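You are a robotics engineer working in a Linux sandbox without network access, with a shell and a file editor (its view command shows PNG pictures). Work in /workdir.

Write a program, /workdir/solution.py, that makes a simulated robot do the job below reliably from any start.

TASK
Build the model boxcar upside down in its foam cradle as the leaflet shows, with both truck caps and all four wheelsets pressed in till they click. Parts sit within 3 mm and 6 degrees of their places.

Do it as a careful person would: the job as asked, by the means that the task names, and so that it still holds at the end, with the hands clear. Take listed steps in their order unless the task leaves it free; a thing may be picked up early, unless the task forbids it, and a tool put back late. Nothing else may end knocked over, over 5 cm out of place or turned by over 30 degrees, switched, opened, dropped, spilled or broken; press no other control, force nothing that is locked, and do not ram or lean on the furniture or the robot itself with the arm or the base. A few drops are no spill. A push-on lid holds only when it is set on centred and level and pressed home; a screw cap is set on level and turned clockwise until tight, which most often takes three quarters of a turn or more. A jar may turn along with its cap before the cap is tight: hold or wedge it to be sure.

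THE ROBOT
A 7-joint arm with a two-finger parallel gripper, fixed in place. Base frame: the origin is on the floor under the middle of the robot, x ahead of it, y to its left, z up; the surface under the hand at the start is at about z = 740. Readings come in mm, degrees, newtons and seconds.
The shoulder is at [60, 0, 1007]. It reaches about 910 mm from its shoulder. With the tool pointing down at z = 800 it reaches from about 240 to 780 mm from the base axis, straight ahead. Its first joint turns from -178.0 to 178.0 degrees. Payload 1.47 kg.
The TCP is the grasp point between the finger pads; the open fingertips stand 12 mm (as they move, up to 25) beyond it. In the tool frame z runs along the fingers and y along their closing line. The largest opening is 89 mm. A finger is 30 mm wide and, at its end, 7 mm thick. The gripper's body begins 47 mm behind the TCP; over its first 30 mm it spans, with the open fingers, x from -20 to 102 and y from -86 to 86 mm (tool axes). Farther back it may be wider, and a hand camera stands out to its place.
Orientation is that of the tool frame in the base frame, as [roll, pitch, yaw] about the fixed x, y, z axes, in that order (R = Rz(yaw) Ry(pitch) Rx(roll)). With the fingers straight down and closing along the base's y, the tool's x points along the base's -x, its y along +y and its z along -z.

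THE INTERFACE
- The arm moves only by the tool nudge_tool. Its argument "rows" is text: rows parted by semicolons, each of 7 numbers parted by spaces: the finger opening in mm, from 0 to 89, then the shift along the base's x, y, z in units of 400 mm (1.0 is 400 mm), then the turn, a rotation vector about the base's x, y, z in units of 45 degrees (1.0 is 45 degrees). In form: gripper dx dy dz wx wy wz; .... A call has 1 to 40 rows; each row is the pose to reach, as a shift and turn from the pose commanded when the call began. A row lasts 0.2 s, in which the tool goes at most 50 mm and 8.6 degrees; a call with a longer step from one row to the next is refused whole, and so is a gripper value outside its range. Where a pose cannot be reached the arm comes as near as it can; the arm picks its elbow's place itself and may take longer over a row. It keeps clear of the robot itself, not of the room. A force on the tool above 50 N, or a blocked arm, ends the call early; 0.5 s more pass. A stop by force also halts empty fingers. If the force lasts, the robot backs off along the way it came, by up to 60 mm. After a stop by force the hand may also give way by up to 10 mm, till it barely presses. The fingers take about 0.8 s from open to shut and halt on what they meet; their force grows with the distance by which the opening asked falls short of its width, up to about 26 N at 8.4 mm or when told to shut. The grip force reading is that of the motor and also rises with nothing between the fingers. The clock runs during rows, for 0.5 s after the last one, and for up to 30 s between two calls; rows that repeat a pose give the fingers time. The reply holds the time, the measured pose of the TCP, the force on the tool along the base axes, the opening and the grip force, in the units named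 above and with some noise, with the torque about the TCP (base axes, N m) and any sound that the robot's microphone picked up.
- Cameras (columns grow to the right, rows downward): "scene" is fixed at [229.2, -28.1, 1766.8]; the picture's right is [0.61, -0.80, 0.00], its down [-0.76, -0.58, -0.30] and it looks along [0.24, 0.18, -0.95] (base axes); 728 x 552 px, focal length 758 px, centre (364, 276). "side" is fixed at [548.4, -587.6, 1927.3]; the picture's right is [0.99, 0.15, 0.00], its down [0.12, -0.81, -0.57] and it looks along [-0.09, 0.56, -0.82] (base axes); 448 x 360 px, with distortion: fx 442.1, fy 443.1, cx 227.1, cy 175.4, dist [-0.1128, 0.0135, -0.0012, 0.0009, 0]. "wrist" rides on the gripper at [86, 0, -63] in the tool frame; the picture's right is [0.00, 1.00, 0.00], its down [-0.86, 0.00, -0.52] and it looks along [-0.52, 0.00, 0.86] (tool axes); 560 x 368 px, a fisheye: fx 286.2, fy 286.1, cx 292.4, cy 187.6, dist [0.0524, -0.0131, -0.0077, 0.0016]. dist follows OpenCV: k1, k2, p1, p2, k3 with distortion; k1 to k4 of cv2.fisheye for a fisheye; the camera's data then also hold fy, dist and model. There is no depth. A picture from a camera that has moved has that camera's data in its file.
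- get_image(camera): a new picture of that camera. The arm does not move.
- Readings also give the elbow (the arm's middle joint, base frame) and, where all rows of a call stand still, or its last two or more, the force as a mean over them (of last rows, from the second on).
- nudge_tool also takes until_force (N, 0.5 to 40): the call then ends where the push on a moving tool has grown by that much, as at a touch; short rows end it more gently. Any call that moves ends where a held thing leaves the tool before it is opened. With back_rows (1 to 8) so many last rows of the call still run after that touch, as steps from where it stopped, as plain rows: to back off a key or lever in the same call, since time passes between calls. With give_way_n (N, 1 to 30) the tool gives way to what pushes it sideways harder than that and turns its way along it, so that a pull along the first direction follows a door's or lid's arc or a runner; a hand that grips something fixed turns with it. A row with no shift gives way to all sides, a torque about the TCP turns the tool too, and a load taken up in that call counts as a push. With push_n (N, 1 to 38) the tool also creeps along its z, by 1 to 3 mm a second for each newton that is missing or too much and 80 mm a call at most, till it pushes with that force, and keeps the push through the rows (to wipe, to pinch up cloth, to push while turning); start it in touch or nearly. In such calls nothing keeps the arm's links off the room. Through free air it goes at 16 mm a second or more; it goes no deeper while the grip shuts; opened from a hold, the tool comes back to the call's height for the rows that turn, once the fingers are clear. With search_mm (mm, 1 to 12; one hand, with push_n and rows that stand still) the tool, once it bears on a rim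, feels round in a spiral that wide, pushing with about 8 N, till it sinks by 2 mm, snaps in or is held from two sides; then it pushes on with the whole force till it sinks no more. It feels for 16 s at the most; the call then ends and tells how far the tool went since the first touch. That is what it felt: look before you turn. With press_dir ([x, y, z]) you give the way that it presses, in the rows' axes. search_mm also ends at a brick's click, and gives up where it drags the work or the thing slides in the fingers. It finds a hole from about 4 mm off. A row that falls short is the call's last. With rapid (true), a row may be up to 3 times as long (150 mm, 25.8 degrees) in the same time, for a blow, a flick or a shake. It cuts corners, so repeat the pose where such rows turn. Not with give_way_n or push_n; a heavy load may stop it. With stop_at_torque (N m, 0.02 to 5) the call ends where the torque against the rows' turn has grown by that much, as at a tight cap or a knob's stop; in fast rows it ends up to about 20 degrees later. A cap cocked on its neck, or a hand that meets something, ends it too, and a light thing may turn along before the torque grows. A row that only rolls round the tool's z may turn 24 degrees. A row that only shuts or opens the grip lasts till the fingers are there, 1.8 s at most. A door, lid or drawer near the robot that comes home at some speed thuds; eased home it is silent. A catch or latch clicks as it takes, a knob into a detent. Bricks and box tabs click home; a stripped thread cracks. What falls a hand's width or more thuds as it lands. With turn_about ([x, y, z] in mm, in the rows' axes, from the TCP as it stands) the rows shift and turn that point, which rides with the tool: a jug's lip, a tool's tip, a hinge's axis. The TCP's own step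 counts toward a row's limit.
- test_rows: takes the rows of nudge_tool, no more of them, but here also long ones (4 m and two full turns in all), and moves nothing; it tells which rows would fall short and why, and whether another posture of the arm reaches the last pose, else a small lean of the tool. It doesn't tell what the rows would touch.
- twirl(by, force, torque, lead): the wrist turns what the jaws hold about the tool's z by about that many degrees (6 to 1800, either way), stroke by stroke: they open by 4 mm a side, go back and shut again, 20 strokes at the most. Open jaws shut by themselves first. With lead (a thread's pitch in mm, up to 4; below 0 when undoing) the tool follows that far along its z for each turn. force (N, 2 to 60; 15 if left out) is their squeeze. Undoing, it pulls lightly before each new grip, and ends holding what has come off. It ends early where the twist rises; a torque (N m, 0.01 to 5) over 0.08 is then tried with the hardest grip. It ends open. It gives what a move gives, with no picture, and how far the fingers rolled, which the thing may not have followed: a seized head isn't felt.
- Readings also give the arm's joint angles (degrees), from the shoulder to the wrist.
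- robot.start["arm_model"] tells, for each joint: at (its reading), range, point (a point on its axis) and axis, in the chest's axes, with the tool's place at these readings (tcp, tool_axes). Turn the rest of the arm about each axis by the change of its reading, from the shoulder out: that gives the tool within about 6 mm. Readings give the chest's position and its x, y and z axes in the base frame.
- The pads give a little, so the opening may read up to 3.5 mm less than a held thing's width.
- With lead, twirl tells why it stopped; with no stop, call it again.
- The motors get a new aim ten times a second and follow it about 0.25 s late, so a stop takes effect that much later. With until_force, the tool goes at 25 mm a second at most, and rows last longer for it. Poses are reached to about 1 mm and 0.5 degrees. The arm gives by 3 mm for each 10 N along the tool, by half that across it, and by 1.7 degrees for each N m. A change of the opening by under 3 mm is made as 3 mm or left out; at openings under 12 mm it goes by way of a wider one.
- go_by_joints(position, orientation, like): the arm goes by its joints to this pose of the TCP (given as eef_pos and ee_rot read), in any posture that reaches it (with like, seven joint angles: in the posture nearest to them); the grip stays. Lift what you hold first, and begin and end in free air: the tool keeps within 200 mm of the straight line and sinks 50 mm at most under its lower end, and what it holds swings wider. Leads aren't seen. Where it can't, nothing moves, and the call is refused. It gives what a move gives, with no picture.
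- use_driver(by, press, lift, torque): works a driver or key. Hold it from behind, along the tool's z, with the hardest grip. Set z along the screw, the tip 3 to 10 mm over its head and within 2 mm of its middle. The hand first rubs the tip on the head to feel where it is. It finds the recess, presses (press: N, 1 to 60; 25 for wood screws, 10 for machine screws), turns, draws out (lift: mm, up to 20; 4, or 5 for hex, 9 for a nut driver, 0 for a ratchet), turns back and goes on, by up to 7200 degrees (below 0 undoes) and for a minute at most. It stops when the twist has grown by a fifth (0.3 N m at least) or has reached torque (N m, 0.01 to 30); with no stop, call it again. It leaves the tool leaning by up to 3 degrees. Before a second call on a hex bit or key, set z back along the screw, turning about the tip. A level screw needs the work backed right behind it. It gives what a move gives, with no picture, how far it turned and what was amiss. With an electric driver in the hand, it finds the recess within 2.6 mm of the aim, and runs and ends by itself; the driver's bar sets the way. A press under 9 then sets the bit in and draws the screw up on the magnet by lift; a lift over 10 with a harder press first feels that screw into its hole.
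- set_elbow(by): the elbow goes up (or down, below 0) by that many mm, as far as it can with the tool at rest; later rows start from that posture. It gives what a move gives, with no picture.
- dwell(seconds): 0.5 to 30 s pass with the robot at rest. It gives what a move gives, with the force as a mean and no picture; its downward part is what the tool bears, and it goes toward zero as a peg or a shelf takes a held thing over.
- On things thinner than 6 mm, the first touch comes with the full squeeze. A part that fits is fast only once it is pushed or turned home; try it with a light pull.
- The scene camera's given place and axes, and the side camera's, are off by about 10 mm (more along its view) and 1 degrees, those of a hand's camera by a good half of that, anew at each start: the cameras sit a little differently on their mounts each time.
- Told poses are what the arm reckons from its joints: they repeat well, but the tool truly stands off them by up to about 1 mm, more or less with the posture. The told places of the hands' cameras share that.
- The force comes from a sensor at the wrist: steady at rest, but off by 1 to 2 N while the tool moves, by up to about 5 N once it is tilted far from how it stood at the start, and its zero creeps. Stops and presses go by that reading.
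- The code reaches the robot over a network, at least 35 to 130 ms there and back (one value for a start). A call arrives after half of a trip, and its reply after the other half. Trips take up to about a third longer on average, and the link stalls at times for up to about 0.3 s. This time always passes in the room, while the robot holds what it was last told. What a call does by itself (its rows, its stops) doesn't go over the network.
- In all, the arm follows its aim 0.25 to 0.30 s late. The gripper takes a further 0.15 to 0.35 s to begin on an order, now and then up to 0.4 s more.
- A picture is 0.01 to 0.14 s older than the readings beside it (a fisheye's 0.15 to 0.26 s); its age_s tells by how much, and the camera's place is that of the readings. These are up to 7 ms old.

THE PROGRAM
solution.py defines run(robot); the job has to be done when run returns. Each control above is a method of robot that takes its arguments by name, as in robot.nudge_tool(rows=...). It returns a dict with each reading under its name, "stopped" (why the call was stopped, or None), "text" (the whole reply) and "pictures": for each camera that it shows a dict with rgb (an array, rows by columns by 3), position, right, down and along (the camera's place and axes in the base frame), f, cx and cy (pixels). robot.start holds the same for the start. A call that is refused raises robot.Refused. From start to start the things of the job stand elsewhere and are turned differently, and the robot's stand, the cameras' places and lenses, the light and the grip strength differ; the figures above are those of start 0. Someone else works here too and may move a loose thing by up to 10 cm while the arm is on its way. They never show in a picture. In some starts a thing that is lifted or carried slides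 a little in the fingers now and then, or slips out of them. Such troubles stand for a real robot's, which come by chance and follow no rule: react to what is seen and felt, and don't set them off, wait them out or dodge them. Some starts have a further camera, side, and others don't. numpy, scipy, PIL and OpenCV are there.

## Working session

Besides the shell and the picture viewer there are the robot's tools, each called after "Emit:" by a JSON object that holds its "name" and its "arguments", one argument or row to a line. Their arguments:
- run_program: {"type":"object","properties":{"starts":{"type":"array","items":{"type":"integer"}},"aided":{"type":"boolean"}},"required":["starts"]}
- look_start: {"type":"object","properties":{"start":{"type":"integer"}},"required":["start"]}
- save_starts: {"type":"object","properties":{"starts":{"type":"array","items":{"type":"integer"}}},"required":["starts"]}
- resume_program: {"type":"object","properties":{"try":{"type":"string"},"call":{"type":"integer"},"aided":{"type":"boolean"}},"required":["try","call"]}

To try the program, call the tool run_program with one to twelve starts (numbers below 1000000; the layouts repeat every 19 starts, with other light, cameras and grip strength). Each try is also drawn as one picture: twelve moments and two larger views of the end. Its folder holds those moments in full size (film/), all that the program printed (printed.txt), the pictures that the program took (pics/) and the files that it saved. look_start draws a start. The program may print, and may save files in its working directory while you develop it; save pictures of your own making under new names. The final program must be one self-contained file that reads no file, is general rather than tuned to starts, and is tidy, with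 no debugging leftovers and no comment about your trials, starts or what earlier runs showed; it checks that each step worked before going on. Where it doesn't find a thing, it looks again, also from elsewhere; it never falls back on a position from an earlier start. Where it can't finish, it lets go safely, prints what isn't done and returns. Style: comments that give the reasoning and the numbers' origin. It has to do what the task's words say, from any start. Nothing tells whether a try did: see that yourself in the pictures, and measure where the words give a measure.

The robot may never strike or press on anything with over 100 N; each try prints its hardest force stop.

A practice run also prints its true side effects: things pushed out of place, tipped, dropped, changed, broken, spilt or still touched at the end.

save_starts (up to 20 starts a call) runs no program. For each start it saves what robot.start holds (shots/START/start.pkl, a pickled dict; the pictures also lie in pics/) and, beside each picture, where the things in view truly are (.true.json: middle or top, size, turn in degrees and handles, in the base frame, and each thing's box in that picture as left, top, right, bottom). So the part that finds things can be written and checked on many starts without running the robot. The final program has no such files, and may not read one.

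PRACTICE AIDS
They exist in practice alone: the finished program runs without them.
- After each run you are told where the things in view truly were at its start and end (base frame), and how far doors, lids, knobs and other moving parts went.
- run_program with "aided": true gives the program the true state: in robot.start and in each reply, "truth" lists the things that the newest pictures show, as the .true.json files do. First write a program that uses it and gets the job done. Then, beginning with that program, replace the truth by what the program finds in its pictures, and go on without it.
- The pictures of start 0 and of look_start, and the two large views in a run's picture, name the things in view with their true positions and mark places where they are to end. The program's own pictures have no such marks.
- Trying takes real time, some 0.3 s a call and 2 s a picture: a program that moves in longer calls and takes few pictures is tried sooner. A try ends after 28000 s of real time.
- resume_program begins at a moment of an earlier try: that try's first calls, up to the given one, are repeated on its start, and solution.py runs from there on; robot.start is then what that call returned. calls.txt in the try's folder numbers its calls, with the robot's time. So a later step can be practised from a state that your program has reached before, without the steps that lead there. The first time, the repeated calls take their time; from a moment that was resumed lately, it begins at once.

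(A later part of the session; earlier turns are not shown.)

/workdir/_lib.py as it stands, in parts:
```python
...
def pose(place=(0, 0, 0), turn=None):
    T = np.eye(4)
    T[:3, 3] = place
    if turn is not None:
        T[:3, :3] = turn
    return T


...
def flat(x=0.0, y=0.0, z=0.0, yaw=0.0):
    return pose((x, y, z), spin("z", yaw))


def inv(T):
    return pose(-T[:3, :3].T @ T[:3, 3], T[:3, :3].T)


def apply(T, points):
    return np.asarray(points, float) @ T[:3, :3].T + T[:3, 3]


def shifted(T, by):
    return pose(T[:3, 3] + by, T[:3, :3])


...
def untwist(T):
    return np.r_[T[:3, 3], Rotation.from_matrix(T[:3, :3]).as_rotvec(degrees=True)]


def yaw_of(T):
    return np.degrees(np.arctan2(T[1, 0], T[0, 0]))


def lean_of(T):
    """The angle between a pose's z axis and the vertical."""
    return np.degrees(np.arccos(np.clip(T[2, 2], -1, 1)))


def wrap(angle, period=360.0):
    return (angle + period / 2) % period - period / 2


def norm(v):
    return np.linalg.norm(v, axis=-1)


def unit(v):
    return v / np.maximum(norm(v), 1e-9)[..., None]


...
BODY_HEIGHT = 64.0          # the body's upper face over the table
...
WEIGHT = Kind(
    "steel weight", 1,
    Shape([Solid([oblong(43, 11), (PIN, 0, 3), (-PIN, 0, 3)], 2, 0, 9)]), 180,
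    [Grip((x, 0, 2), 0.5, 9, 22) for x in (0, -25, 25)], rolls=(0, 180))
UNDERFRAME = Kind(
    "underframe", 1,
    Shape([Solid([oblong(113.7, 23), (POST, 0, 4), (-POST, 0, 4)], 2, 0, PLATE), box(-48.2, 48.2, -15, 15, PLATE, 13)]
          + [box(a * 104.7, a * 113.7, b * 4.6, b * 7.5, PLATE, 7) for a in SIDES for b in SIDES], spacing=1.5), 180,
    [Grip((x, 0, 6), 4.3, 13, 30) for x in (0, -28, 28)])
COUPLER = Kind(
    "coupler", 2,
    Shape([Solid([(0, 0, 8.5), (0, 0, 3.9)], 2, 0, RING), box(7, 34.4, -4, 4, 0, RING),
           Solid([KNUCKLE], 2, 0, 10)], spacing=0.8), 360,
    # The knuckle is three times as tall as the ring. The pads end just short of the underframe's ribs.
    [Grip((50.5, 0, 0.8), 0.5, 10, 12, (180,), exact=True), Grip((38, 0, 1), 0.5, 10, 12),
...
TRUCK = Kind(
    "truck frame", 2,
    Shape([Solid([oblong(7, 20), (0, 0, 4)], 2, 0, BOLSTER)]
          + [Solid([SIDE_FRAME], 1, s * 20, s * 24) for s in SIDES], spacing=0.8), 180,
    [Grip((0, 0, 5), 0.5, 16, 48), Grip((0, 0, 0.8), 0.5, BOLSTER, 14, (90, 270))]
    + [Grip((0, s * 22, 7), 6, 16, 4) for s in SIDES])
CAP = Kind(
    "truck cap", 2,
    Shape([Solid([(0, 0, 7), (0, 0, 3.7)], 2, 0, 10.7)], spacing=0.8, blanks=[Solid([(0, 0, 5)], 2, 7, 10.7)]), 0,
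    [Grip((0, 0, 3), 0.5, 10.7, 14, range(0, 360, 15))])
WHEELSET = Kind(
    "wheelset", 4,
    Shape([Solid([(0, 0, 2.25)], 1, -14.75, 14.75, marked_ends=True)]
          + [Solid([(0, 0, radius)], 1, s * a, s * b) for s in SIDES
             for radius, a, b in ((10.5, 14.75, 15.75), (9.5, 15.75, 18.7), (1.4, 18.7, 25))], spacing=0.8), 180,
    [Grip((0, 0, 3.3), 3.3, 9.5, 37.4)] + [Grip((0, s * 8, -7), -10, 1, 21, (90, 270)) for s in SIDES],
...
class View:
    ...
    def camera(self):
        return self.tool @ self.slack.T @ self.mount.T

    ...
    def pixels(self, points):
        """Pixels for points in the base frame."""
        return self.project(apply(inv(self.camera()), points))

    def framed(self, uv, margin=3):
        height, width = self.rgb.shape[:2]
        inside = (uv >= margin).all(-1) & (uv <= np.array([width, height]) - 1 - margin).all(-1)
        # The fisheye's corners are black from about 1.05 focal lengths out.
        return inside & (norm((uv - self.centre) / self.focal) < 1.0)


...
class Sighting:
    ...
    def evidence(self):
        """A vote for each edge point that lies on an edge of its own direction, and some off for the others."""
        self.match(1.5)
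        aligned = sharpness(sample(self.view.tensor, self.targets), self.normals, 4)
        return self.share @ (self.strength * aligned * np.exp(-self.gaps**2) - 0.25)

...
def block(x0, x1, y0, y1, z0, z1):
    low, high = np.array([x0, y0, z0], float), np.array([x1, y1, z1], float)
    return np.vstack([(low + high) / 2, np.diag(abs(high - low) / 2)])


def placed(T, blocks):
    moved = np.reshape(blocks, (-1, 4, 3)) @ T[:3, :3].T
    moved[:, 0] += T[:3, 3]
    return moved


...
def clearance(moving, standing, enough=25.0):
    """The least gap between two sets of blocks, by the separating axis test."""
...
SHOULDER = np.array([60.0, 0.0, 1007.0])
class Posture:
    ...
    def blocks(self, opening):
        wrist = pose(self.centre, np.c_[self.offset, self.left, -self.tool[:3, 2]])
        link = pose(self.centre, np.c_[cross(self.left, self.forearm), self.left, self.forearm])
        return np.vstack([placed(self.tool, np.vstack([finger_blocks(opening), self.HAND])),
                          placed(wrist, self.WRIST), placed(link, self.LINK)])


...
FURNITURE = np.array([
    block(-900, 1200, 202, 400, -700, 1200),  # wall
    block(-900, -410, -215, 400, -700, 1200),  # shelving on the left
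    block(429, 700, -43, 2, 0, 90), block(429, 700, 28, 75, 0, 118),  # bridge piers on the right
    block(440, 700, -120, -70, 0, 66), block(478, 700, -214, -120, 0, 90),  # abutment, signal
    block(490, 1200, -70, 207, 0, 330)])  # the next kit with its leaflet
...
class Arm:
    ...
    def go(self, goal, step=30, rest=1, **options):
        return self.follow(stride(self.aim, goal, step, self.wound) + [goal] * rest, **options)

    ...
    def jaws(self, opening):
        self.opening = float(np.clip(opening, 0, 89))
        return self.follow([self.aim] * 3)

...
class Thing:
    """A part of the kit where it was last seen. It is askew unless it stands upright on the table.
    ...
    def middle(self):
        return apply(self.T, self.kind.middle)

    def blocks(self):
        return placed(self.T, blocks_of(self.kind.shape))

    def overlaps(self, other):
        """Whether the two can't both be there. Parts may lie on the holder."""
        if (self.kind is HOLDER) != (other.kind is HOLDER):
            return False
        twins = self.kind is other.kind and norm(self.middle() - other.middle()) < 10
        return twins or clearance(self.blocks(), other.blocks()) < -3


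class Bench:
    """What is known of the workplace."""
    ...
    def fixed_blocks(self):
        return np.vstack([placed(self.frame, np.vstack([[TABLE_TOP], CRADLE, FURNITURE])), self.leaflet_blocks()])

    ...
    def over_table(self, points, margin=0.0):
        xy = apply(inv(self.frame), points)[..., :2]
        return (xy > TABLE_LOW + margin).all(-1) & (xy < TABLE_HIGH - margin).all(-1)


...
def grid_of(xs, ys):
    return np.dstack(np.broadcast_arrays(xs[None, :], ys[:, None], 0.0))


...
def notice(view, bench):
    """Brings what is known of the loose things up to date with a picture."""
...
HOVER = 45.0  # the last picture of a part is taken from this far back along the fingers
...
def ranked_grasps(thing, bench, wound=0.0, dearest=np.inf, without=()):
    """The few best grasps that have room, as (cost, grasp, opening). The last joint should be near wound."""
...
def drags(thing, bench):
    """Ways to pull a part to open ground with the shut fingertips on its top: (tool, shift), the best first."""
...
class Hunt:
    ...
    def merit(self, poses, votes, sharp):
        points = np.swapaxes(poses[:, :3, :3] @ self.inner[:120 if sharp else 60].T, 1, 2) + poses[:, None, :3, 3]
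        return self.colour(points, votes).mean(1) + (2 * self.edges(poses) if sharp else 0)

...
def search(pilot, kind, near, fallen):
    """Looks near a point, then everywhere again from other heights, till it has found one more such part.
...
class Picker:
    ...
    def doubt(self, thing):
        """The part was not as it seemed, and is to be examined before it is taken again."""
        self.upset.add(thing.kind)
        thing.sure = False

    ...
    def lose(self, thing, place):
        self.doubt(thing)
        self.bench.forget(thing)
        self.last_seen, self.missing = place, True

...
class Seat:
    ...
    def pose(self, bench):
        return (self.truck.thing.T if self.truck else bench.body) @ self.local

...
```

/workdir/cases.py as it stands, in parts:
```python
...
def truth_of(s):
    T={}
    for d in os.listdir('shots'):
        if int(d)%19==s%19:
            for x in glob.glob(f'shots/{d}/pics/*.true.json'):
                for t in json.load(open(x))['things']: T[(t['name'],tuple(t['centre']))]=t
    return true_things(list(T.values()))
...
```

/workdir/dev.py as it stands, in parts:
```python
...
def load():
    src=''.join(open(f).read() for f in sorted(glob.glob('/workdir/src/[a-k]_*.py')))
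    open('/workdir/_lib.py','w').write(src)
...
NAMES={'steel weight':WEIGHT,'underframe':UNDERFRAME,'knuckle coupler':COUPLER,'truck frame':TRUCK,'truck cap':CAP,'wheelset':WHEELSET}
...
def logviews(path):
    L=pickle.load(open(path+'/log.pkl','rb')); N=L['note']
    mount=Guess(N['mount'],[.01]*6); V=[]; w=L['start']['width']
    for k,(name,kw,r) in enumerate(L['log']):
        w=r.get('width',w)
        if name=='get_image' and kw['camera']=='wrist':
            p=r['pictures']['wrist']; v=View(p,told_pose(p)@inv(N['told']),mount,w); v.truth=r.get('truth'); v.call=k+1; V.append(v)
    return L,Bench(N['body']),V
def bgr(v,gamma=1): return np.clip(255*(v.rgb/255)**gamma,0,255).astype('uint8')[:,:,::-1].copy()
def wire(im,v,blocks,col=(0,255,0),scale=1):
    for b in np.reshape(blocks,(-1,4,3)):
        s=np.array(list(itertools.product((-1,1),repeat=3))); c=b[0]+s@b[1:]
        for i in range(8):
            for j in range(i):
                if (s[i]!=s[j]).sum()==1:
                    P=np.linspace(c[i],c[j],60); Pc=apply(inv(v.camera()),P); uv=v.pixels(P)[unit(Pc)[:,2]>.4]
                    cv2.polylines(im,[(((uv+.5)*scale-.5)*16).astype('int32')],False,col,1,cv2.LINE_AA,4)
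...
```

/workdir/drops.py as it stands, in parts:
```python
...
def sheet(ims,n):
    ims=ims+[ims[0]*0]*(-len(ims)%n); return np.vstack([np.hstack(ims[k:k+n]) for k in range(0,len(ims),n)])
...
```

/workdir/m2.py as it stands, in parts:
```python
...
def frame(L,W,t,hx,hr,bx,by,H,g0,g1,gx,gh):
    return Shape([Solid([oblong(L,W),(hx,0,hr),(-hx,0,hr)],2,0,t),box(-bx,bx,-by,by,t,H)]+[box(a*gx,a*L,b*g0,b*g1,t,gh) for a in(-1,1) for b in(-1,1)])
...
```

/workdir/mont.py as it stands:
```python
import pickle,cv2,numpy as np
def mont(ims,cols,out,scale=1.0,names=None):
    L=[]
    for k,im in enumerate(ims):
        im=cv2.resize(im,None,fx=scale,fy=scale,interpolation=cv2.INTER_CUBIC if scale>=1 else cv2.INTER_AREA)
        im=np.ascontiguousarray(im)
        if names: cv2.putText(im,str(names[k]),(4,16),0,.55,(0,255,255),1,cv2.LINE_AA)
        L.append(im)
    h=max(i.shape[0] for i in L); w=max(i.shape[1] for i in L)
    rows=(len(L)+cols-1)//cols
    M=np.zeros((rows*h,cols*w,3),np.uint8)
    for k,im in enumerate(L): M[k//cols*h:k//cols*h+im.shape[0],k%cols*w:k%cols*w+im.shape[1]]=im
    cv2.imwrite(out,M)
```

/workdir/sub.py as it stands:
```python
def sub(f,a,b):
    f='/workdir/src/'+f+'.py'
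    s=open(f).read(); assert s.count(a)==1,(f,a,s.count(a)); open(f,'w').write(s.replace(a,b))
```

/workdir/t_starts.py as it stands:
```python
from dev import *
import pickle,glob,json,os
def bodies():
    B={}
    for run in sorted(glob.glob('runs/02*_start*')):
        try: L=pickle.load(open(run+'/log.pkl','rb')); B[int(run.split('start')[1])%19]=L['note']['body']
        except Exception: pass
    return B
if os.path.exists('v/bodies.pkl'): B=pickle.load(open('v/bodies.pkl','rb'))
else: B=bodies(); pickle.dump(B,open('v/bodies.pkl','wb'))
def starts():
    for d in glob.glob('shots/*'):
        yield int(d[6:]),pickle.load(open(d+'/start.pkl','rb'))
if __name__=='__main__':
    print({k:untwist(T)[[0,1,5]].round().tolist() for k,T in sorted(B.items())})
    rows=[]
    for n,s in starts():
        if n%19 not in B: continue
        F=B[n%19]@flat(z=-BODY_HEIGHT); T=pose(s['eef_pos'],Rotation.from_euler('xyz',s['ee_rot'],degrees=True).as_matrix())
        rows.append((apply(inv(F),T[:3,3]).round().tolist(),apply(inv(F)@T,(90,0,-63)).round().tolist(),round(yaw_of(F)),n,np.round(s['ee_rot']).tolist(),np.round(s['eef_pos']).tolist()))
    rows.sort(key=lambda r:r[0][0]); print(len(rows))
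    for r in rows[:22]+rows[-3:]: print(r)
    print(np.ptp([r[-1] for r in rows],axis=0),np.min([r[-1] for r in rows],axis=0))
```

View /workdir/v/a.png

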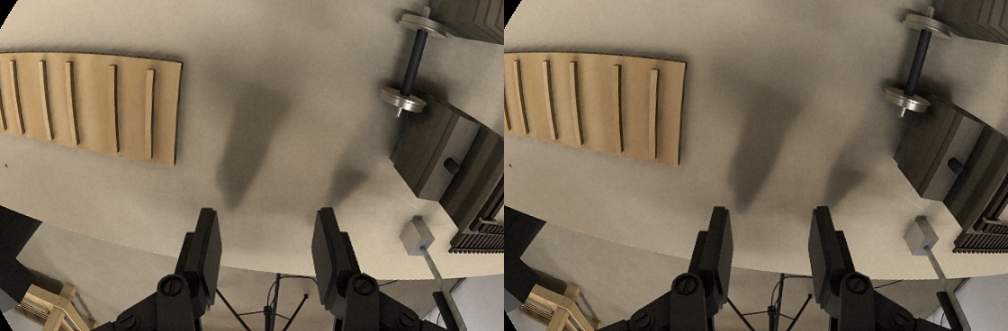

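```bash
cd /workdir && cat > t_furn.py <<'E'
from t_starts import *
import collections
D=collections.defaultdict(list)
for d in glob.glob('shots/*'):
    n=int(d[6:]); F=B[n%19]@flat(z=-BODY_HEIGHT)
    for f in glob.glob(d+'/pics/*.true.json'):
        T=json.load(open(f))
        for t in (T['things'] if isinstance(T,dict) else T):
            if t['name'] in NAMES or 'centre' not in t: continue
            p=apply(inv(F),t['centre'])
            D[t['name'],int(p[0]//60),int(p[1]//40)].append(np.r_[p,t['size'],wrap(t['yaw']-yaw_of(F))])
for k,v in sorted(D.items()):
    v=np.array(v)
    if -480<v[0,0]<620: print(k[0],len(v),np.median(v,0).round(1),v.std(0)[:2].round(1))
E
python t_furn.py
```

```text
boxcar body 21 [ -0.1  -0.3  45.3 228.   56.   75.   -0.1] [0. 0.]
boxcar body 18 [ -0.2   0.6  45.4 228.   56.   75.   -0. ] [0. 0.]
boxcar body 117 [  0.3  -0.4  45.3 228.   56.   75.   -0. ] [0.3 0.2]
boxcar body 171 [  0.4   0.7  45.2 228.   56.   75.   -0. ] [0.4 0.4]
boxcar leaflet 126 [-15.4 134.7 145.3 420.  136.  290.    0.9] [12.7  4.4]
boxcar leaflet 132 [  0.9 134.3 145.4 420.  136.  290.   -0. ] [11.7  5.7]
boxcar leaflet 15 [ 80.9 136.5 145.1 420.  136.  290.   -0. ] [0. 0.]
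medium stone pier 24 [445.4 -20.1  42.   24.   38.   84.   -0. ] [0.2 0.6]
stone abutment 18 [455.  -89.6  30.1  24.   38.   60.   -0. ] [0.3 0.8]
track signal 6 [ 490.5 -155.    41.1   16.    14.    82.   -90. ] [0.2 0.5]
wheelset holder 6 [172.1 -88.7   3.4 176.   52.    7.   -0.1] [0. 0.]
wheelset holder 12 [ 181.8 -107.2    3.4  176.    52.     7.    -0. ] [0. 0.]
wheelset holder 6 [ 279.9 -123.2    3.5  176.    52.     7.    -2.1] [0. 0.]
wheelset holder 120 [ 250.2 -109.6    3.1  176.    52.     7.    -0. ] [1.  2.8]
```

```bash
cd /workdir && cat > t_furn2.py <<'E'
from dev import *
from drops import sheet
L,b,V=logviews('runs/031_start217'); ims=[]
for v in V:
    if v.call in (683,686):
        pts=apply(b.frame,grid_of(np.arange(340,640,.45),np.arange(215,-225,-.6)))
        im=cv2.remap(bgr(v,.8),v.pixels(pts).astype('float32'),None,cv2.INTER_CUBIC)
        for x in range(350,640,50): cv2.line(im,(int((x-340)/.45),0),(int((x-340)/.45),2000),(0,255,0),1); cv2.putText(im,str(x),(int((x-340)/.45),12),0,.45,(0,0,255),1)
        for y in range(-200,210,50): cv2.line(im,(0,int((215-y)/.6)),(2000,int((215-y)/.6)),(0,255,0),1); cv2.putText(im,str(y),(0,int((215-y)/.6)),0,.45,(0,0,255),1)
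        ims.append(im)
cv2.imwrite('v/a.png',np.hstack(ims))
E
python t_furn2.py
```

```text
(no output)
```

View /workdir/v/a.png

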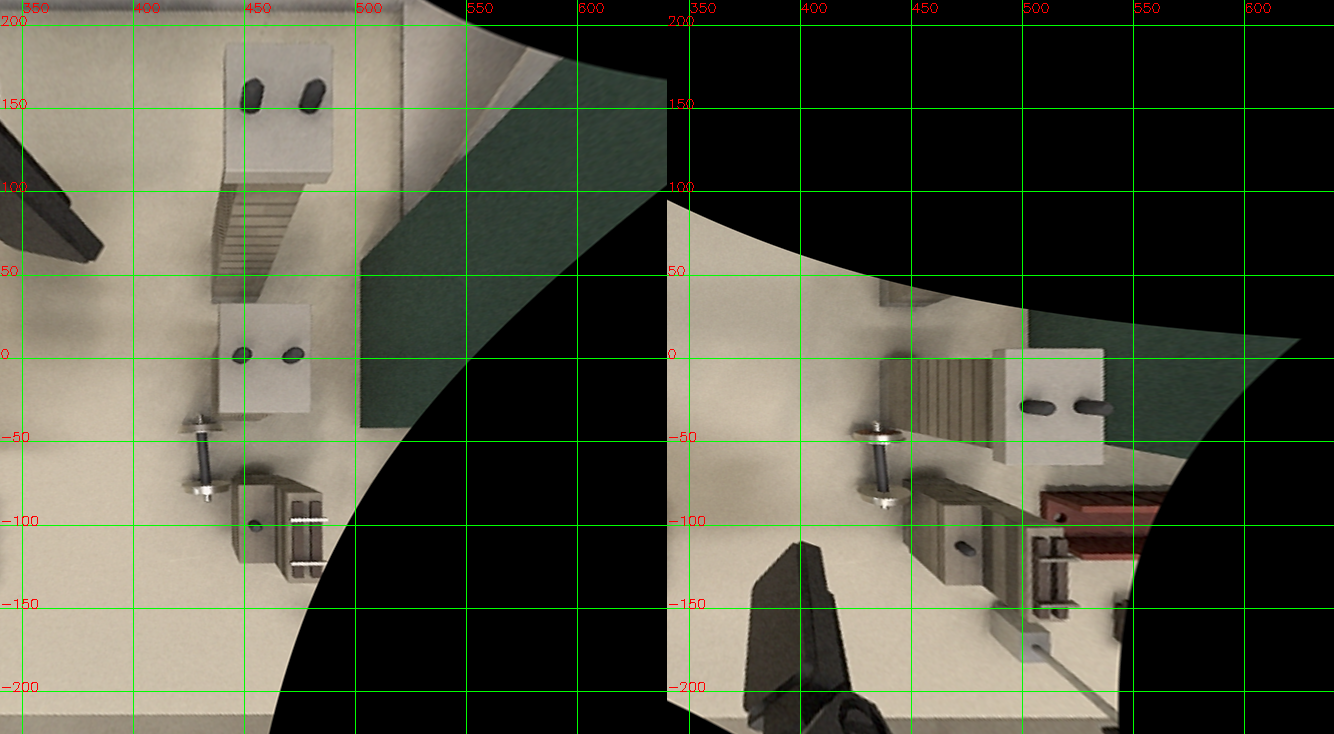

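```bash
cd /workdir && cat cases.py | head -30; cat t_grasp.py; grep -n "TABLE_HIGH\|TABLE_LOW\|FURNITURE\|over_table" src/[a-l]_*.py | cut -c1-170
```

```text
"""offline cases from run logs: table views, in-hand views, check views"""
from lay import *
import re
def tool_of(r): return pose(r['eef_pos'],Rotation.from_euler('xyz',r['ee_rot'],degrees=True).as_matrix())
K={k.name:k for k in KINDS}
def truth_of(s):
    T={}
    for d in os.listdir('shots'):
        if int(d)%19==s%19:
            for x in glob.glob(f'shots/{d}/pics/*.true.json'):
                for t in json.load(open(x))['things']: T[(t['name'],tuple(t['centre']))]=t
    return true_things(list(T.values()))
def make(pats,out):
    C=[]
    for run in sorted(sum((glob.glob(f'runs/{p}*') for p in pats),[])):
        if not os.path.exists(run+'/log.pkl'): continue
        L=pickle.load(open(run+'/log.pkl','rb')); N=L['note']
        if 'fits' not in N: continue
        truth=truth_of(int(run.split('start')[1])); fits={f[0]:f for f in N['fits']}; cur=None
        def view(c):
            p=L['log'][c-1][2]['pictures']['wrist']; w=[r['width'] for _,_,r in L['log'][:c] if 'width' in r][-1]
            return dict(p=p,tool=told_pose(p)@inv(N['told']),mount=N['mount'],w=w,body=N['body'],run=run[5:],call=c)
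        for l in open(run+'/dev.txt'):
            c,what=l.split()[:2]; 
            if not c.isdigit(): continue
            c=int(c)
            if what=='approach':
                kind=[k for k in K if f'approach {k} ' in l][0]; v=view(c); at=apply(v['tool'],(0,0,45+22))
                w,turn,tilt,slide,skew=[float(x) for x in re.search(r'w([\d.]+) turn (\S+) tilt (\S+) slide (\S+) skew (\S+)',l).groups()]
                t=min([t for t in truth if t.kind.name==kind],key=lambda t:norm(t.middle()-at),default=None)
from lay import *
def why(t,b):
    obs=b.blocks(without=[t]); best=[]
    for g in grasps_of(t.kind):
        best.append((room_for(g.tool(t.T),g.span+6,obs),g))
    r,g=max(best,key=lambda x:x[0]); tool=g.tool(t.T)
    H=Posture(tool).blocks(g.span+6)
    C=np.array([[clearance(H[i:i+1],obs[j:j+1]) for j in range(len(obs))] for i in range(len(H))])
    i,j=np.unravel_index(C.argmin(),C.shape)
    return 'NONE %s %s yaw %d r %d room %.1f hand %d obst %d'%(t.kind.name,apply(inv(b.frame),t.middle())[:2].round(),wrap(yaw_of(t.T)-yaw_of(b.frame)),norm((t.middle()-SHOULDER)[:2]),r,i,j)
def full():
    from cases import truth_of
    ref=pickle.load(open('v/ref.pkl','rb')); B=layouts(); out={}
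    for s in range(19):
        b=Bench(ref[s][0]); b.leaflet=[x.leaflet for k,x in B.items() if k%19==s and x.leaflet is not None][0]; b.things=truth_of(s); out[s]=b
    return out
if __name__=='__main__':
  for s,b in full().items():
    out=[];t0=time.time(); n=len(b.things)
    for kind in (WEIGHT,UNDERFRAME,COUPLER,TRUCK,CAP,WHEELSET):
        while any(t.kind is kind and not t.fitted for t in b.things):
            R=[(ranked_grasps(t,b),t) for t in b.things if t.kind is kind and not t.fitted]
            G,t=min(R,key=lambda x:x[0][0][0] if x[0] else 1e9)
            if not G: out.append(why(t,b))
            elif G[0][0]>25:
                g=G[0][1]; out.append('%s %s o%d c%d'%(t.kind.name[-7:],str(g).replace('turn ','').replace('tilt ','t').replace('slide ','s').replace('skew ','k'),G[0][2]-g.span,G[0][0]))
            b.things.remove(t)
        for T in {WEIGHT:[flat()],UNDERFRAME:[flat()],TRUCK:[flat(80,0,7),flat(-80,0,7)],COUPLER:[flat(80,0,3.7),flat(-80,0,3.7,180)]}.get(kind,[]): b.things.append(Thing(kind,b.body@T,fitted=True))
    print(s,n,round(time.time()-t0,1),'; '.join(out))
src/e_room.py:96:TABLE_LOW, TABLE_HIGH = np.array([-395.0, -214.0]), np.array([430.0, 207.0])
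src/e_room.py:99:FURNITURE = np.array([
src/g_pilot.py:42:        xs, ys = (np.arange(low + 5, high, 15.0) for low, high in zip(TABLE_LOW, TABLE_HIGH))
src/g_pilot.py:52:        return np.vstack([placed(self.frame, np.vstack([[TABLE_TOP], CRADLE, FURNITURE])), self.leaflet_blocks()])
src/g_pilot.py:63:    def over_table(self, points, margin=0.0):
src/g_pilot.py:65:        return (xy > TABLE_LOW + margin).all(-1) & (xy < TABLE_HIGH - margin).all(-1)
src/h_find.py:126:                  for at, low, high in zip((x, y), TABLE_LOW, TABLE_HIGH))
src/h_find.py:132:        fixed = np.vstack([placed(bench.frame, np.vstack([CRADLE * SWELL, FURNITURE[2:]])), bench.leaflet_blocks()])
src/h_find.py:136:        self.inner = bench.over_table(self.points, 6) & (abs(apply(inv(bench.frame), self.points)[..., :2]) > (132, 47)).any(-1)
src/h_find.py:140:        table = shown & bench.over_table(self.points, 3)
src/h_find.py:243:            if thing.score > 0.45 and bench.over_table(thing.middle(), -5):
src/i_grasp.py:207:        if gap is not None and bench.over_table(way[-1].middle(), 25):
src/i_stray.py:16:    rays, front = unit(plan.points - eye), np.where(plan.shown & bench.over_table(plan.points, 3), 0, -1)
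src/i_stray.py:48:    votes *= bench.over_table(plan.points, -5)
src/i_stray.py:194:        if thing.merit < 0.16 - 0.06 * first or not bench.over_table(thing.middle(), -5):
src/k_build.py:161:        points = points[bench.over_table(points, 60) & (abs(norm((points - SHOULDER)[:, :2]) - 500) < 150)]
```

```bash
cd /workdir && python - <<'E'
from sub import sub
sub('e_room','''    block(429, 700, -43, 2, 0, 90), block(429, 700, 28, 75, 0, 118),  # bridge piers on the right
    block(440, 700, -120, -70, 0, 66), block(478, 700, -214, -120, 0, 90),  # abutment, signal
    block(490, 1200, -70, 207, 0, 330)])  # the next kit with its leaflet''','''    block(431, 460, -41, 1, 0, 88), block(431, 460, 29, 72, 0, 117),  # the next kit's bridge piers, on the right
    block(441, 470, -111, -69, 0, 64), block(481, 500, -166, -144, 0, 87),  # its abutment and signal
    block(490, 700, -214, -70, 0, 70), block(497, 1200, -70, 207, 0, 330)])  # its girder and track; its leaflet''')
sub('e_room','np.array([430.0, 207.0])','np.array([490.0, 207.0])')
sub('e_room','Each block has about 5 mm to spare.','Each block has 2 to 5 mm to spare.')
E
cat > t_furn2.py <<'E'
from dev import *
from drops import sheet
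ims=[]; done=set()
for run in sorted(glob.glob('runs/031*')+glob.glob('runs/024*')+glob.glob('runs/022*')):
    n=int(run.split('start')[1])%19
    if n in done or n==223%19 and '024' in run: continue
    done.add(n); L,b,V=logviews(run)
    P=apply(b.frame,(445,-30,40)); V=[v for v in V if v.call<45 and v.framed(v.pixels(P[None]))[0]]
    v=min(V,key=lambda v:norm(v.pixels(P[None])[0]-(292,130))); im=bgr(v,.8); wire(im,v,placed(b.frame,FURNITURE[2:6]))
    u=v.pixels(P[None])[0].astype(int); im=np.pad(im,((130,130),(130,130),(0,0)))[u[1]:u[1]+260,u[0]:u[0]+260].copy(); cv2.putText(im,str(n),(3,22),0,.8,(0,255,255),2); ims.append(im)
cv2.imwrite('v/a.png',sheet(ims[:18],6))
E
python t_furn2.py
```

```text
(no output)
```

View /workdir/v/a.png

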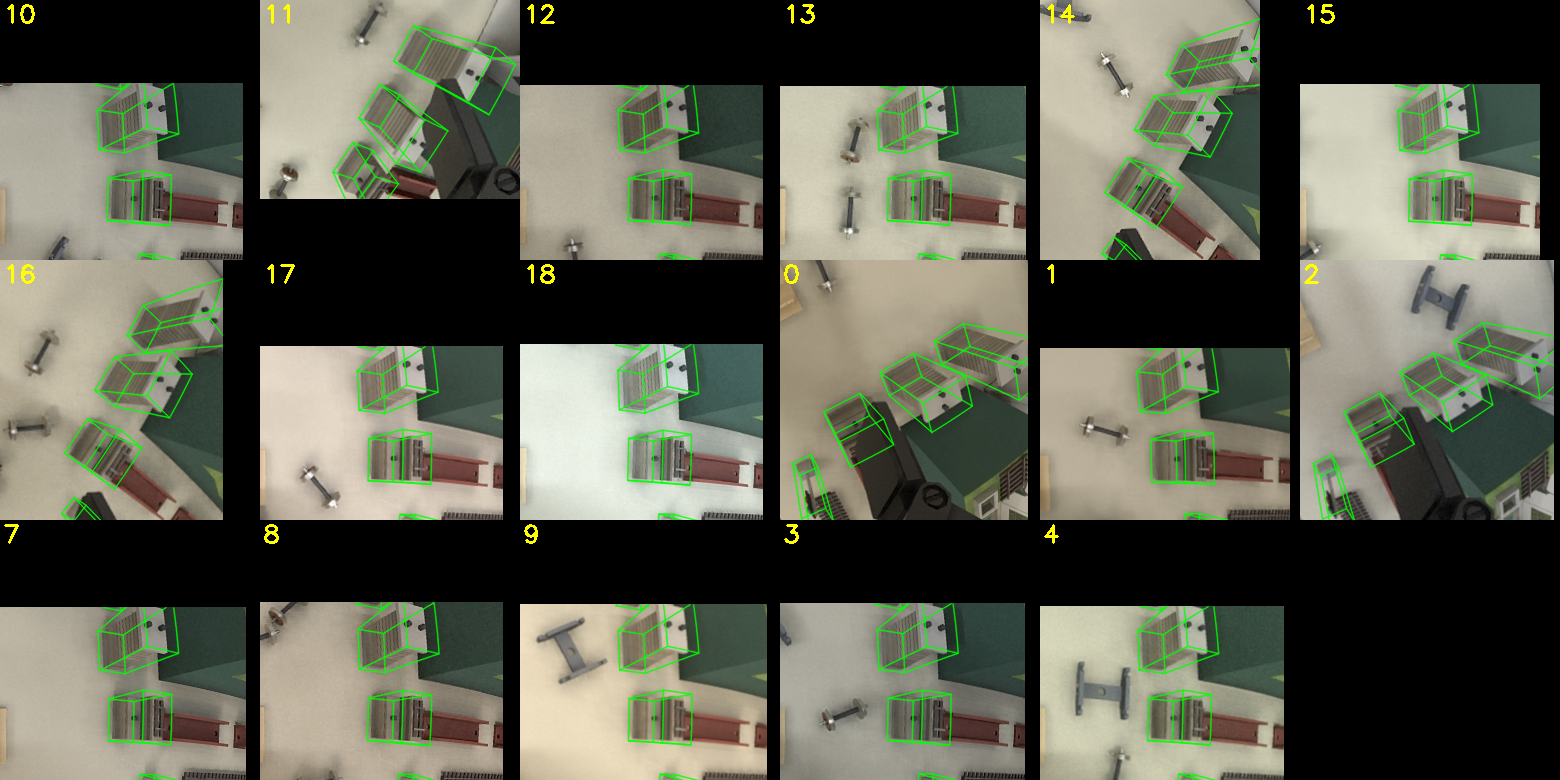

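```bash
cd /workdir && cat > t_pier.py <<'E'
from dev import *
L,b,V=logviews('runs/031_start217'); b.leaflet=L['note']['leaflet']; P=apply(b.frame,(431,-60,10)); best=None
for v in V:
    if v.call>360 and v.framed(v.pixels(P[None]))[0] and unit(v.camera()[:3,3]-P)[2]>.5:
        b.things=[]; plan=notice(v,b)
        T=[t for t in b.things if t.middle()@b.frame[:3,0]-b.frame[:3,3]@b.frame[:3,0]>395]
        print(v.call,apply(inv(b.frame),v.camera()[:3,3]).round(),[(t.kind.name,apply(inv(b.frame),t.middle()).round().tolist(),round(wrap(yaw_of(t.T)-yaw_of(b.frame),180)),round(t.score,2)) for t in T])
        for t in T:
            if t.kind is WHEELSET and (best is None or t.score>best.score): best=t
best=best or Thing(WHEELSET,flat(722,-114,750.5,139)); b.things=[best]
print([(round(c),str(g),o) for c,g,o in ranked_grasps(best,b)])
print([(untwist(inv(b.frame)@t)[:3].round(),round(180-lean_of(t)),(s@b.frame[:3,:3]).round()) for t,s in itertools.islice(drags(best,b),3)])
E
python t_pier.py
```

```text
367 [ 379. -250.  162.] []
371 [ 451. -143.  179.] [('wheelset', [430.0, -58.0, 9.0], 4, np.float64(0.63))]
421 [347. -71. 177.] []
459 [406. -28. 171.] [('wheelset', [432.0, -60.0, 9.0], 3, np.float64(0.38))]
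493 [361.  15. 250.] [('wheelset', [432.0, -60.0, 9.0], 5, np.float64(0.59))]
496 [255. 106. 250.] [('wheelset', [434.0, -62.0, 10.0], 3, np.float64(0.28))]
540 [361.  15. 230.] [('wheelset', [432.0, -60.0, 10.0], 1, np.float64(0.48))]
543 [360. 136. 229.] []
549 [136.  47. 229.] []
642 [360.  15. 180.] [('wheelset', [433.0, -61.0, 9.0], 0, np.float64(0.44))]
646 [389. 121. 180.] [('wheelset', [431.0, -62.0, 10.0], 4, np.float64(0.29))]
652 [ 406. -134.  180.] [('wheelset', [431.0, -59.0, 9.0], 4, np.float64(0.74))]
680 [ 402. -136.  158.] [('wheelset', [432.0, -58.0, 9.0], 4, np.float64(0.7))]
683 [425. -45. 185.] [('wheelset', [431.0, -59.0, 9.0], 4, np.float64(0.71))]
686 [363. -10. 171.] [('wheelset', [432.0, -61.0, 9.0], 5, np.float64(0.66))]
693 [192. -15. 194.] [('wheelset', [433.0, -59.0, 10.0], 2, np.float64(0.35))]
721 [169.  39. 206.] []
728 [ -1.   1. 344.] []
[(153, 'w37.4 turn 180 tilt -24 slide 12 skew 0', np.float64(49.4))]
[]
```

```bash
cd /workdir && cat > t_pier2.py <<'E'
from dev import *
n=0
for run in sorted(glob.glob('runs/031*')):
    L,b,V=logviews(run); b.leaflet=L['note']['leaflet']
    for v in V:
        if apply(inv(b.frame),v.camera()[:3,3])[0]>270 and not ('217' in run and v.call>360):
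            b.things=[]; notice(v,b); n+=1
            T=[t for t in b.things if apply(inv(b.frame),t.middle())[0]>418]
            if T: print(run[14:],v.call,[(t.kind.name,apply(inv(b.frame),t.middle()).round().tolist(),round(float(t.score),2)) for t in T])
print(n)
E
cat > t_moved.py <<'E'
from t_starts import *
from cases import truth_of
rng=np.random.default_rng(int(sys.argv[1])); order=[WEIGHT,UNDERFRAME,COUPLER,TRUCK,CAP,WHEELSET]
LF={}
for run in sorted(glob.glob('runs/0[23][124]_start*')):
    try: N=pickle.load(open(run+'/log.pkl','rb'))['note']; LF[int(run.split('start')[1])%19]=N['leaflet']
    except Exception: pass
TR={s:truth_of(s) for s in LF}; stats={}
for k in range(int(sys.argv[2])):
    s=rng.choice(list(LF)); b=Bench(B[s]); b.leaflet=LF[s]
    things=[]
    for t in TR[s]:
        if not any(t.overlaps(o) for o in things): things.append(Thing(t.kind,t.T))
    t=things[rng.integers(len(things))]
    b.things=[o for o in things if order.index(o.kind)>=order.index(t.kind)]
    for _ in range(50):
        a=rng.uniform(0,6.28); r=rng.uniform(40,100); T=shifted(t.T,(r*np.cos(a),r*np.sin(a),0))@pose(t.kind.middle)@flat(yaw=rng.uniform(-90,90))@pose(-t.kind.middle)
        u=Thing(t.kind,T)
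        if clearance(u.blocks(),b.blocks(without=[t])[1:])>-1 and b.over_table(apply(T,t.kind.shape.corners),2).all(): break
    else: continue
    t.T=T; G=ranked_grasps(t,b); what='fits' if G and G[0][1].fits else 'regrasp' if G else 'drag' if next(drags(t,b),None) else 'none'
    stats[what]=stats.get(what,0)+1
    if what=='none': print(s,t.kind.name,apply(inv(b.frame),t.middle())[:2].round(),round(wrap(yaw_of(T)-yaw_of(b.frame),180)),'reach',round(norm((t.middle()-SHOULDER)[:2])),flush=True)
print(stats)
E
python t_pier2.py & timeout 560 python t_moved.py 0 300; wait
```

```text
12 truck cap [-241.  182.] 85 reach 562
10 wheelset [406.  56.] 61 reach 877
11 wheelset [398. 111.] -20 reach 901
12 truck cap [-252.  159.] -65 reach 540
{'fits': 235, 'none': 4, 'drag': 2, 'regrasp': 58}
92
```

```bash
cd /workdir && python - <<'E'
from sub import sub
sub('i_stray','''        # A part has to rest on something; the table's block is sunk by 3 mm.
        thing.merit = (sum(s.evidence() for s in sightings) / self.full
                       + 0.3 * self.merit((guess.T @ pose(kind.middle))[None], self.votes, False)[0]
                       - 0.02 * max(0, clearance(thing.blocks(), bench.blocks()) - 5))
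''','''        # A part has to rest on something, and can't be within anything. The blocks are right to some 5 mm.
        afloat, within = clearance(thing.blocks(), bench.blocks()), -clearance(thing.blocks(), bench.fixed_blocks())
        thing.merit = (sum(s.evidence() for s in sightings) / self.full
                       + 0.3 * self.merit((guess.T @ pose(kind.middle))[None], self.votes, False)[0]
                       - 0.02 * max(0, afloat - 5, within - 7))
''')
sub('k_build','''        short = (goal - arm.tool)[:3, 3] @ way
        dbg('down', touched, round(short, 2))
''','''        short, gone = (goal - arm.tool)[:3, 3] @ way, False
        dbg('down', touched, round(short, 2))
''')
sub('k_build','''            arm.jaws(self.opening)
        arm.go(goal @ flat(z=-HOVER), 10)
        self.doubt(thing)
        return False
''','''            gone = arm.width < 1.5 and not thing.askew  # someone may have moved it since the last look
            arm.jaws(self.opening)
        arm.go(goal @ flat(z=-HOVER), 10)
        self.doubt(thing)
        if gone:
            self.lose(thing, thing.middle())
        return False
''')
E
for d in runs/031*; do echo "== ${d:14} $(grep -E 'sunk|search -?[0-9]' $d/dev.txt | awk '{s=$NF; if (s>2.4|| $2=="search") printf "%s:%s%s=%s ",$1,$2=="search"?"search":$3,$4=="cap"?"cap":"",s}') | $(grep -E 'give up|adopt|no way|drag|square|LOST|set down|examine' $d/dev.txt | awk '$1<500{printf "%s:%s ",$1,$2}')"; done
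```

```text
== 217 60:steel=5.19 322:truckcap=5.37 336:truckcap=5.25 337:search=-1.35  | 140:drag 159:examine 170:set 184:examine 374:examine 
== 223 223:coupler=16.35 414:wheelset=2.62  | 56:set 158:LOST 181:examine 192:set 204:examine 275:LOST 290:examine 302:set 497:square 
== 231  | 54:drag 138:set 151:LOST 164:examine 175:set 187:examine 219:LOST 233:examine 266:examine 277:set 431:set 484:set 
== 257  | 359:set 409:square 427:set 
== 259 155:coupler=4.36 221:truck=9.64 235:truck=9.35 236:search=-3.05 319:truckcap=3.45  | 88:set 109:examine 173:set 395:square 
== 261 109:underframe=2.51  | 53:set 205:set 425:set 
== 266 111:coupler=15.2 118:coupler=15.53 188:truck=11.38  | 143:set 214:set 
== 269  | 42:drag 129:set 200:set 360:set 423:set 485:examine 499:set 
== 270 147:coupler=15.32  | 198:set 418:set 
== 274 107:coupler=15.34 154:coupler=16.15 161:coupler=16.05 200:truck=11.38  | 133:drag 472:square 
== 279 59:steel=4.99 66:steel=6.76 67:search=-0.44 97:underframe=18.63 111:underframe=18.65 112:search=-0.35 171:coupler=15.62 361:wheelset=3.54  | 151:drag 227:set 299:set 474:square 
== 280  | 58:set 154:LOST 167:examine 179:set 246:set 
```

```bash
cd /workdir && cat > t_miss.py <<'E'
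from dev import *
for run in sorted(sum((glob.glob('runs/%s*'%p) for p in sys.argv[1:]),[])):
    L=pickle.load(open(run+'/log.pkl','rb')); 
    if 'body' not in L['note']: continue
    F=L['note']['body']; lines=open(run+'/dev.txt').read().splitlines(); seq=[]; last=None
    for l in lines:
        w=l.split()
        if w[1]=='measure': hand=np.array(re.search(r'hand \[(.*)\]',l).group(1).split(),float); slack=np.array(re.search(r'slack \[(.*?)\]',l).group(1).split(),float)
        if w[1]=='off': off=np.array(re.search(r'\[(.*)\]',l).group(1).split(),float); c0=int(w[0])
        if w[1] in('sunk','search') and not 'search' in w[1:2] or (w[1]=='search' and len(w)==3):
            c=int(w[0]); R=[L['log'][k-1][2] for k in (c0-1,c)]
            T0,T1=[pose(r['eef_pos'],Rotation.from_euler('xyz',r['ee_rot'],degrees=True).as_matrix()) for r in R]
            drift=untwist(inv(T0)@T1); s=float(w[-1])
            seq.append((s,'%s %s %s off %s drift %s left %s hand %s'%(c,' '.join(w[2:4])[:10] if w[1]=='sunk' else 'search',s,off[[0,1,5]].round(1),drift[:2].round(1),(off[:2]-drift[:2]).round(1),hand[[0,1,2,4,5]].round(1))))
    for k,(s,t) in enumerate(seq):
        if s>4 or k and seq[k-1][0]>4: print(run[14:],t)
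E
python t_miss.py 031
```

```text
217 60 steel weig 5.19 off [0.  0.2 0.1] drift [-0.4 -0.2] left [0.4 0.4] hand [-0.3  0.8  1.3  0.2 -0.2]
217 67 steel weig 0.16 off [ 0.1 -0.1 -0. ] drift [0. 0.] left [ 0.1 -0.2] hand [-0.3  0.8  1.4  0.2 -0.2]
217 322 truck cap 5.37 off [-0.1  0.1  0. ] drift [-0.1  0.1] left [0. 0.] hand [-0.6  0.8 -0.1  0.   0. ]
217 336 truck cap 5.25 off [1.4 0.7 0. ] drift [1.6 0.7] left [-0.1 -0. ] hand [-0.5  0.7 -0.1  0.   0. ]
217 337 search -1.35 off [1.4 0.7 0. ] drift [-0.2  0.8] left [ 1.6 -0.1] hand [-0.5  0.7 -0.1  0.   0. ]
223 223 coupler at 16.35 off [-0.1 -0.3 -0. ] drift [-0.4  0. ] left [ 0.3 -0.3] hand [-1.9  0.5  0.8  0.2 -0.4]
223 230 coupler at 2.25 off [ 0.3 -0.2 -0. ] drift [-0.2 -0.1] left [ 0.5 -0.1] hand [-1.9  0.5  1.   0.2 -0.5]
259 155 coupler at 4.36 off [ 0.2 -0.2 -0.1] drift [ 0.1 -0.5] left [0.2 0.3] hand [ 0.6  1.   0.8 -0.1  0.7]
259 191 coupler at 1.4 off [-0.2 -0.3  0. ] drift [-0.6 -0.1] left [ 0.4 -0.2] hand [0.6 0.6 1.3 0.6 1.1]
259 221 truck fram 9.64 off [2.  0.7 0.4] drift [1.7 1. ] left [ 0.3 -0.3] hand [-3.4 -0.4 -3.   1.5  0.4]
259 235 truck fram 9.35 off [2.1 1.1 0.5] drift [2.2 1.7] left [-0.1 -0.5] hand [-3.7 -0.3 -3.4  1.7  0.5]
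259 236 search -3.05 off [2.1 1.1 0.5] drift [-0.2 -0.1] left [2.3 1.2] hand [-3.7 -0.3 -3.4  1.7  0.5]
266 111 coupler at 15.2 off [0.4 0.1 0. ] drift [ 0.3 -0.1] left [0.1 0.2] hand [ 0.1  0.   1.6  0.9 -0.6]
266 118 coupler at 15.53 off [0.4 0.1 0.1] drift [ 0.2 -0.4] left [0.2 0.5] hand [ 0.1  0.   1.6  0.9 -0.6]
266 125 coupler at 1.76 off [0.2 0.2 0. ] drift [0.9 0. ] left [-0.6  0.2] hand [ 0.2  0.1  1.5  0.9 -0.6]
266 188 truck fram 11.38 off [ 0.2 -0.3  0. ] drift [ 0.3 -0.1] left [-0.  -0.1] hand [ 0.6  0.5  0.8 -0.  -0.2]
266 195 truck fram 0.88 off [-0.3 -0.2 -0. ] drift [0.1 0.2] left [-0.4 -0.4] hand [ 0.6  0.5  0.8  0.  -0.2]
270 147 coupler at 15.32 off [ 0.1 -0.1  0. ] drift [0.  0.3] left [ 0.  -0.4] hand [-1.6  0.   1.5  0.7 -0.5]
270 154 coupler at 1.54 off [ 0.4  0.4 -0. ] drift [0.  0.2] left [0.3 0.2] hand [-1.6  0.   1.6  0.8 -0.5]
274 107 coupler at 15.34 off [0.2 0.4 0.1] drift [-0.   0.2] left [0.2 0.1] hand [-1.1  0.4  1.1  0.7 -0.2]
274 117 coupler at 1.33 off [ 0.5 -0.1  0.1] drift [ 0.8 -0.7] left [-0.3  0.5] hand [-1.1  0.4  1.3  0.9 -0.2]
274 154 coupler at 16.15 off [ 0.3 -0.4  0. ] drift [-0.4 -0.1] left [ 0.7 -0.2] hand [-0.4  0.9  1.2  1.  -0.8]
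274 161 coupler at 16.05 off [ 0.3 -0.4  0. ] drift [-0.1 -0.2] left [ 0.4 -0.2] hand [-0.5  0.9  1.3  1.  -0.8]
274 175 coupler at 1.52 off [ 0.1 -0.7  0. ] drift [ 0.2 -1.1] left [-0.1  0.4] hand [-0.5  0.9  1.4  1.2 -0.8]
274 200 truck fram 11.38 off [ 0.1 -0.3  0.5] drift [0.5 0.1] left [-0.4 -0.4] hand [-2.2  0.2  0.4  0.2  0.2]
274 207 truck fram 0.1 off [ 0.1 -0.2 -0.1] drift [ 0.3 -0.1] left [-0.2 -0.1] hand [-2.1  0.2  0.3  0.3  0.1]
279 59 steel weig 4.99 off [ 0.2 -0.2 -0.4] drift [-0.7  0.3] left [ 0.9 -0.5] hand [-0.6 -0.8 -0.3 -0.1 -0.1]
279 66 steel weig 6.76 off [-0.4  0.1  0.1] drift [-0.1  0.6] left [-0.2 -0.4] hand [-0.6 -0.8 -0.4 -0.  -0.1]
279 67 search -0.44 off [-0.4  0.1  0.1] drift [-2.3 -1. ] left [1.9 1.1] hand [-0.6 -0.8 -0.4 -0.  -0.1]
279 97 underframe 18.63 off [ 1.2 -0.4 -0.4] drift [1.5 0.3] left [-0.3 -0.7] hand [-0.1  0.8 -0.   0.4 -0. ]
279 111 underframe 18.65 off [ 1.1 -0.3  0.2] drift [1.  0.1] left [ 0.1 -0.4] hand [-0.2  0.8 -0.   0.4  0. ]
279 112 search -0.35 off [ 1.1 -0.3  0.2] drift [-0.6 -1.2] left [1.7 0.9] hand [-0.2  0.8 -0.   0.4  0. ]
279 171 coupler at 15.62 off [-0.2 -0.   0.1] drift [-0.5  0.1] left [ 0.3 -0.1] hand [-1.7  1.   1.4  1.  -0.3]
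279 178 coupler at 0.56 off [ 0.5 -0.1  0.1] drift [0.2 0.2] left [ 0.3 -0.2] hand [-1.7  1.1  1.6  1.2 -0.3]
```

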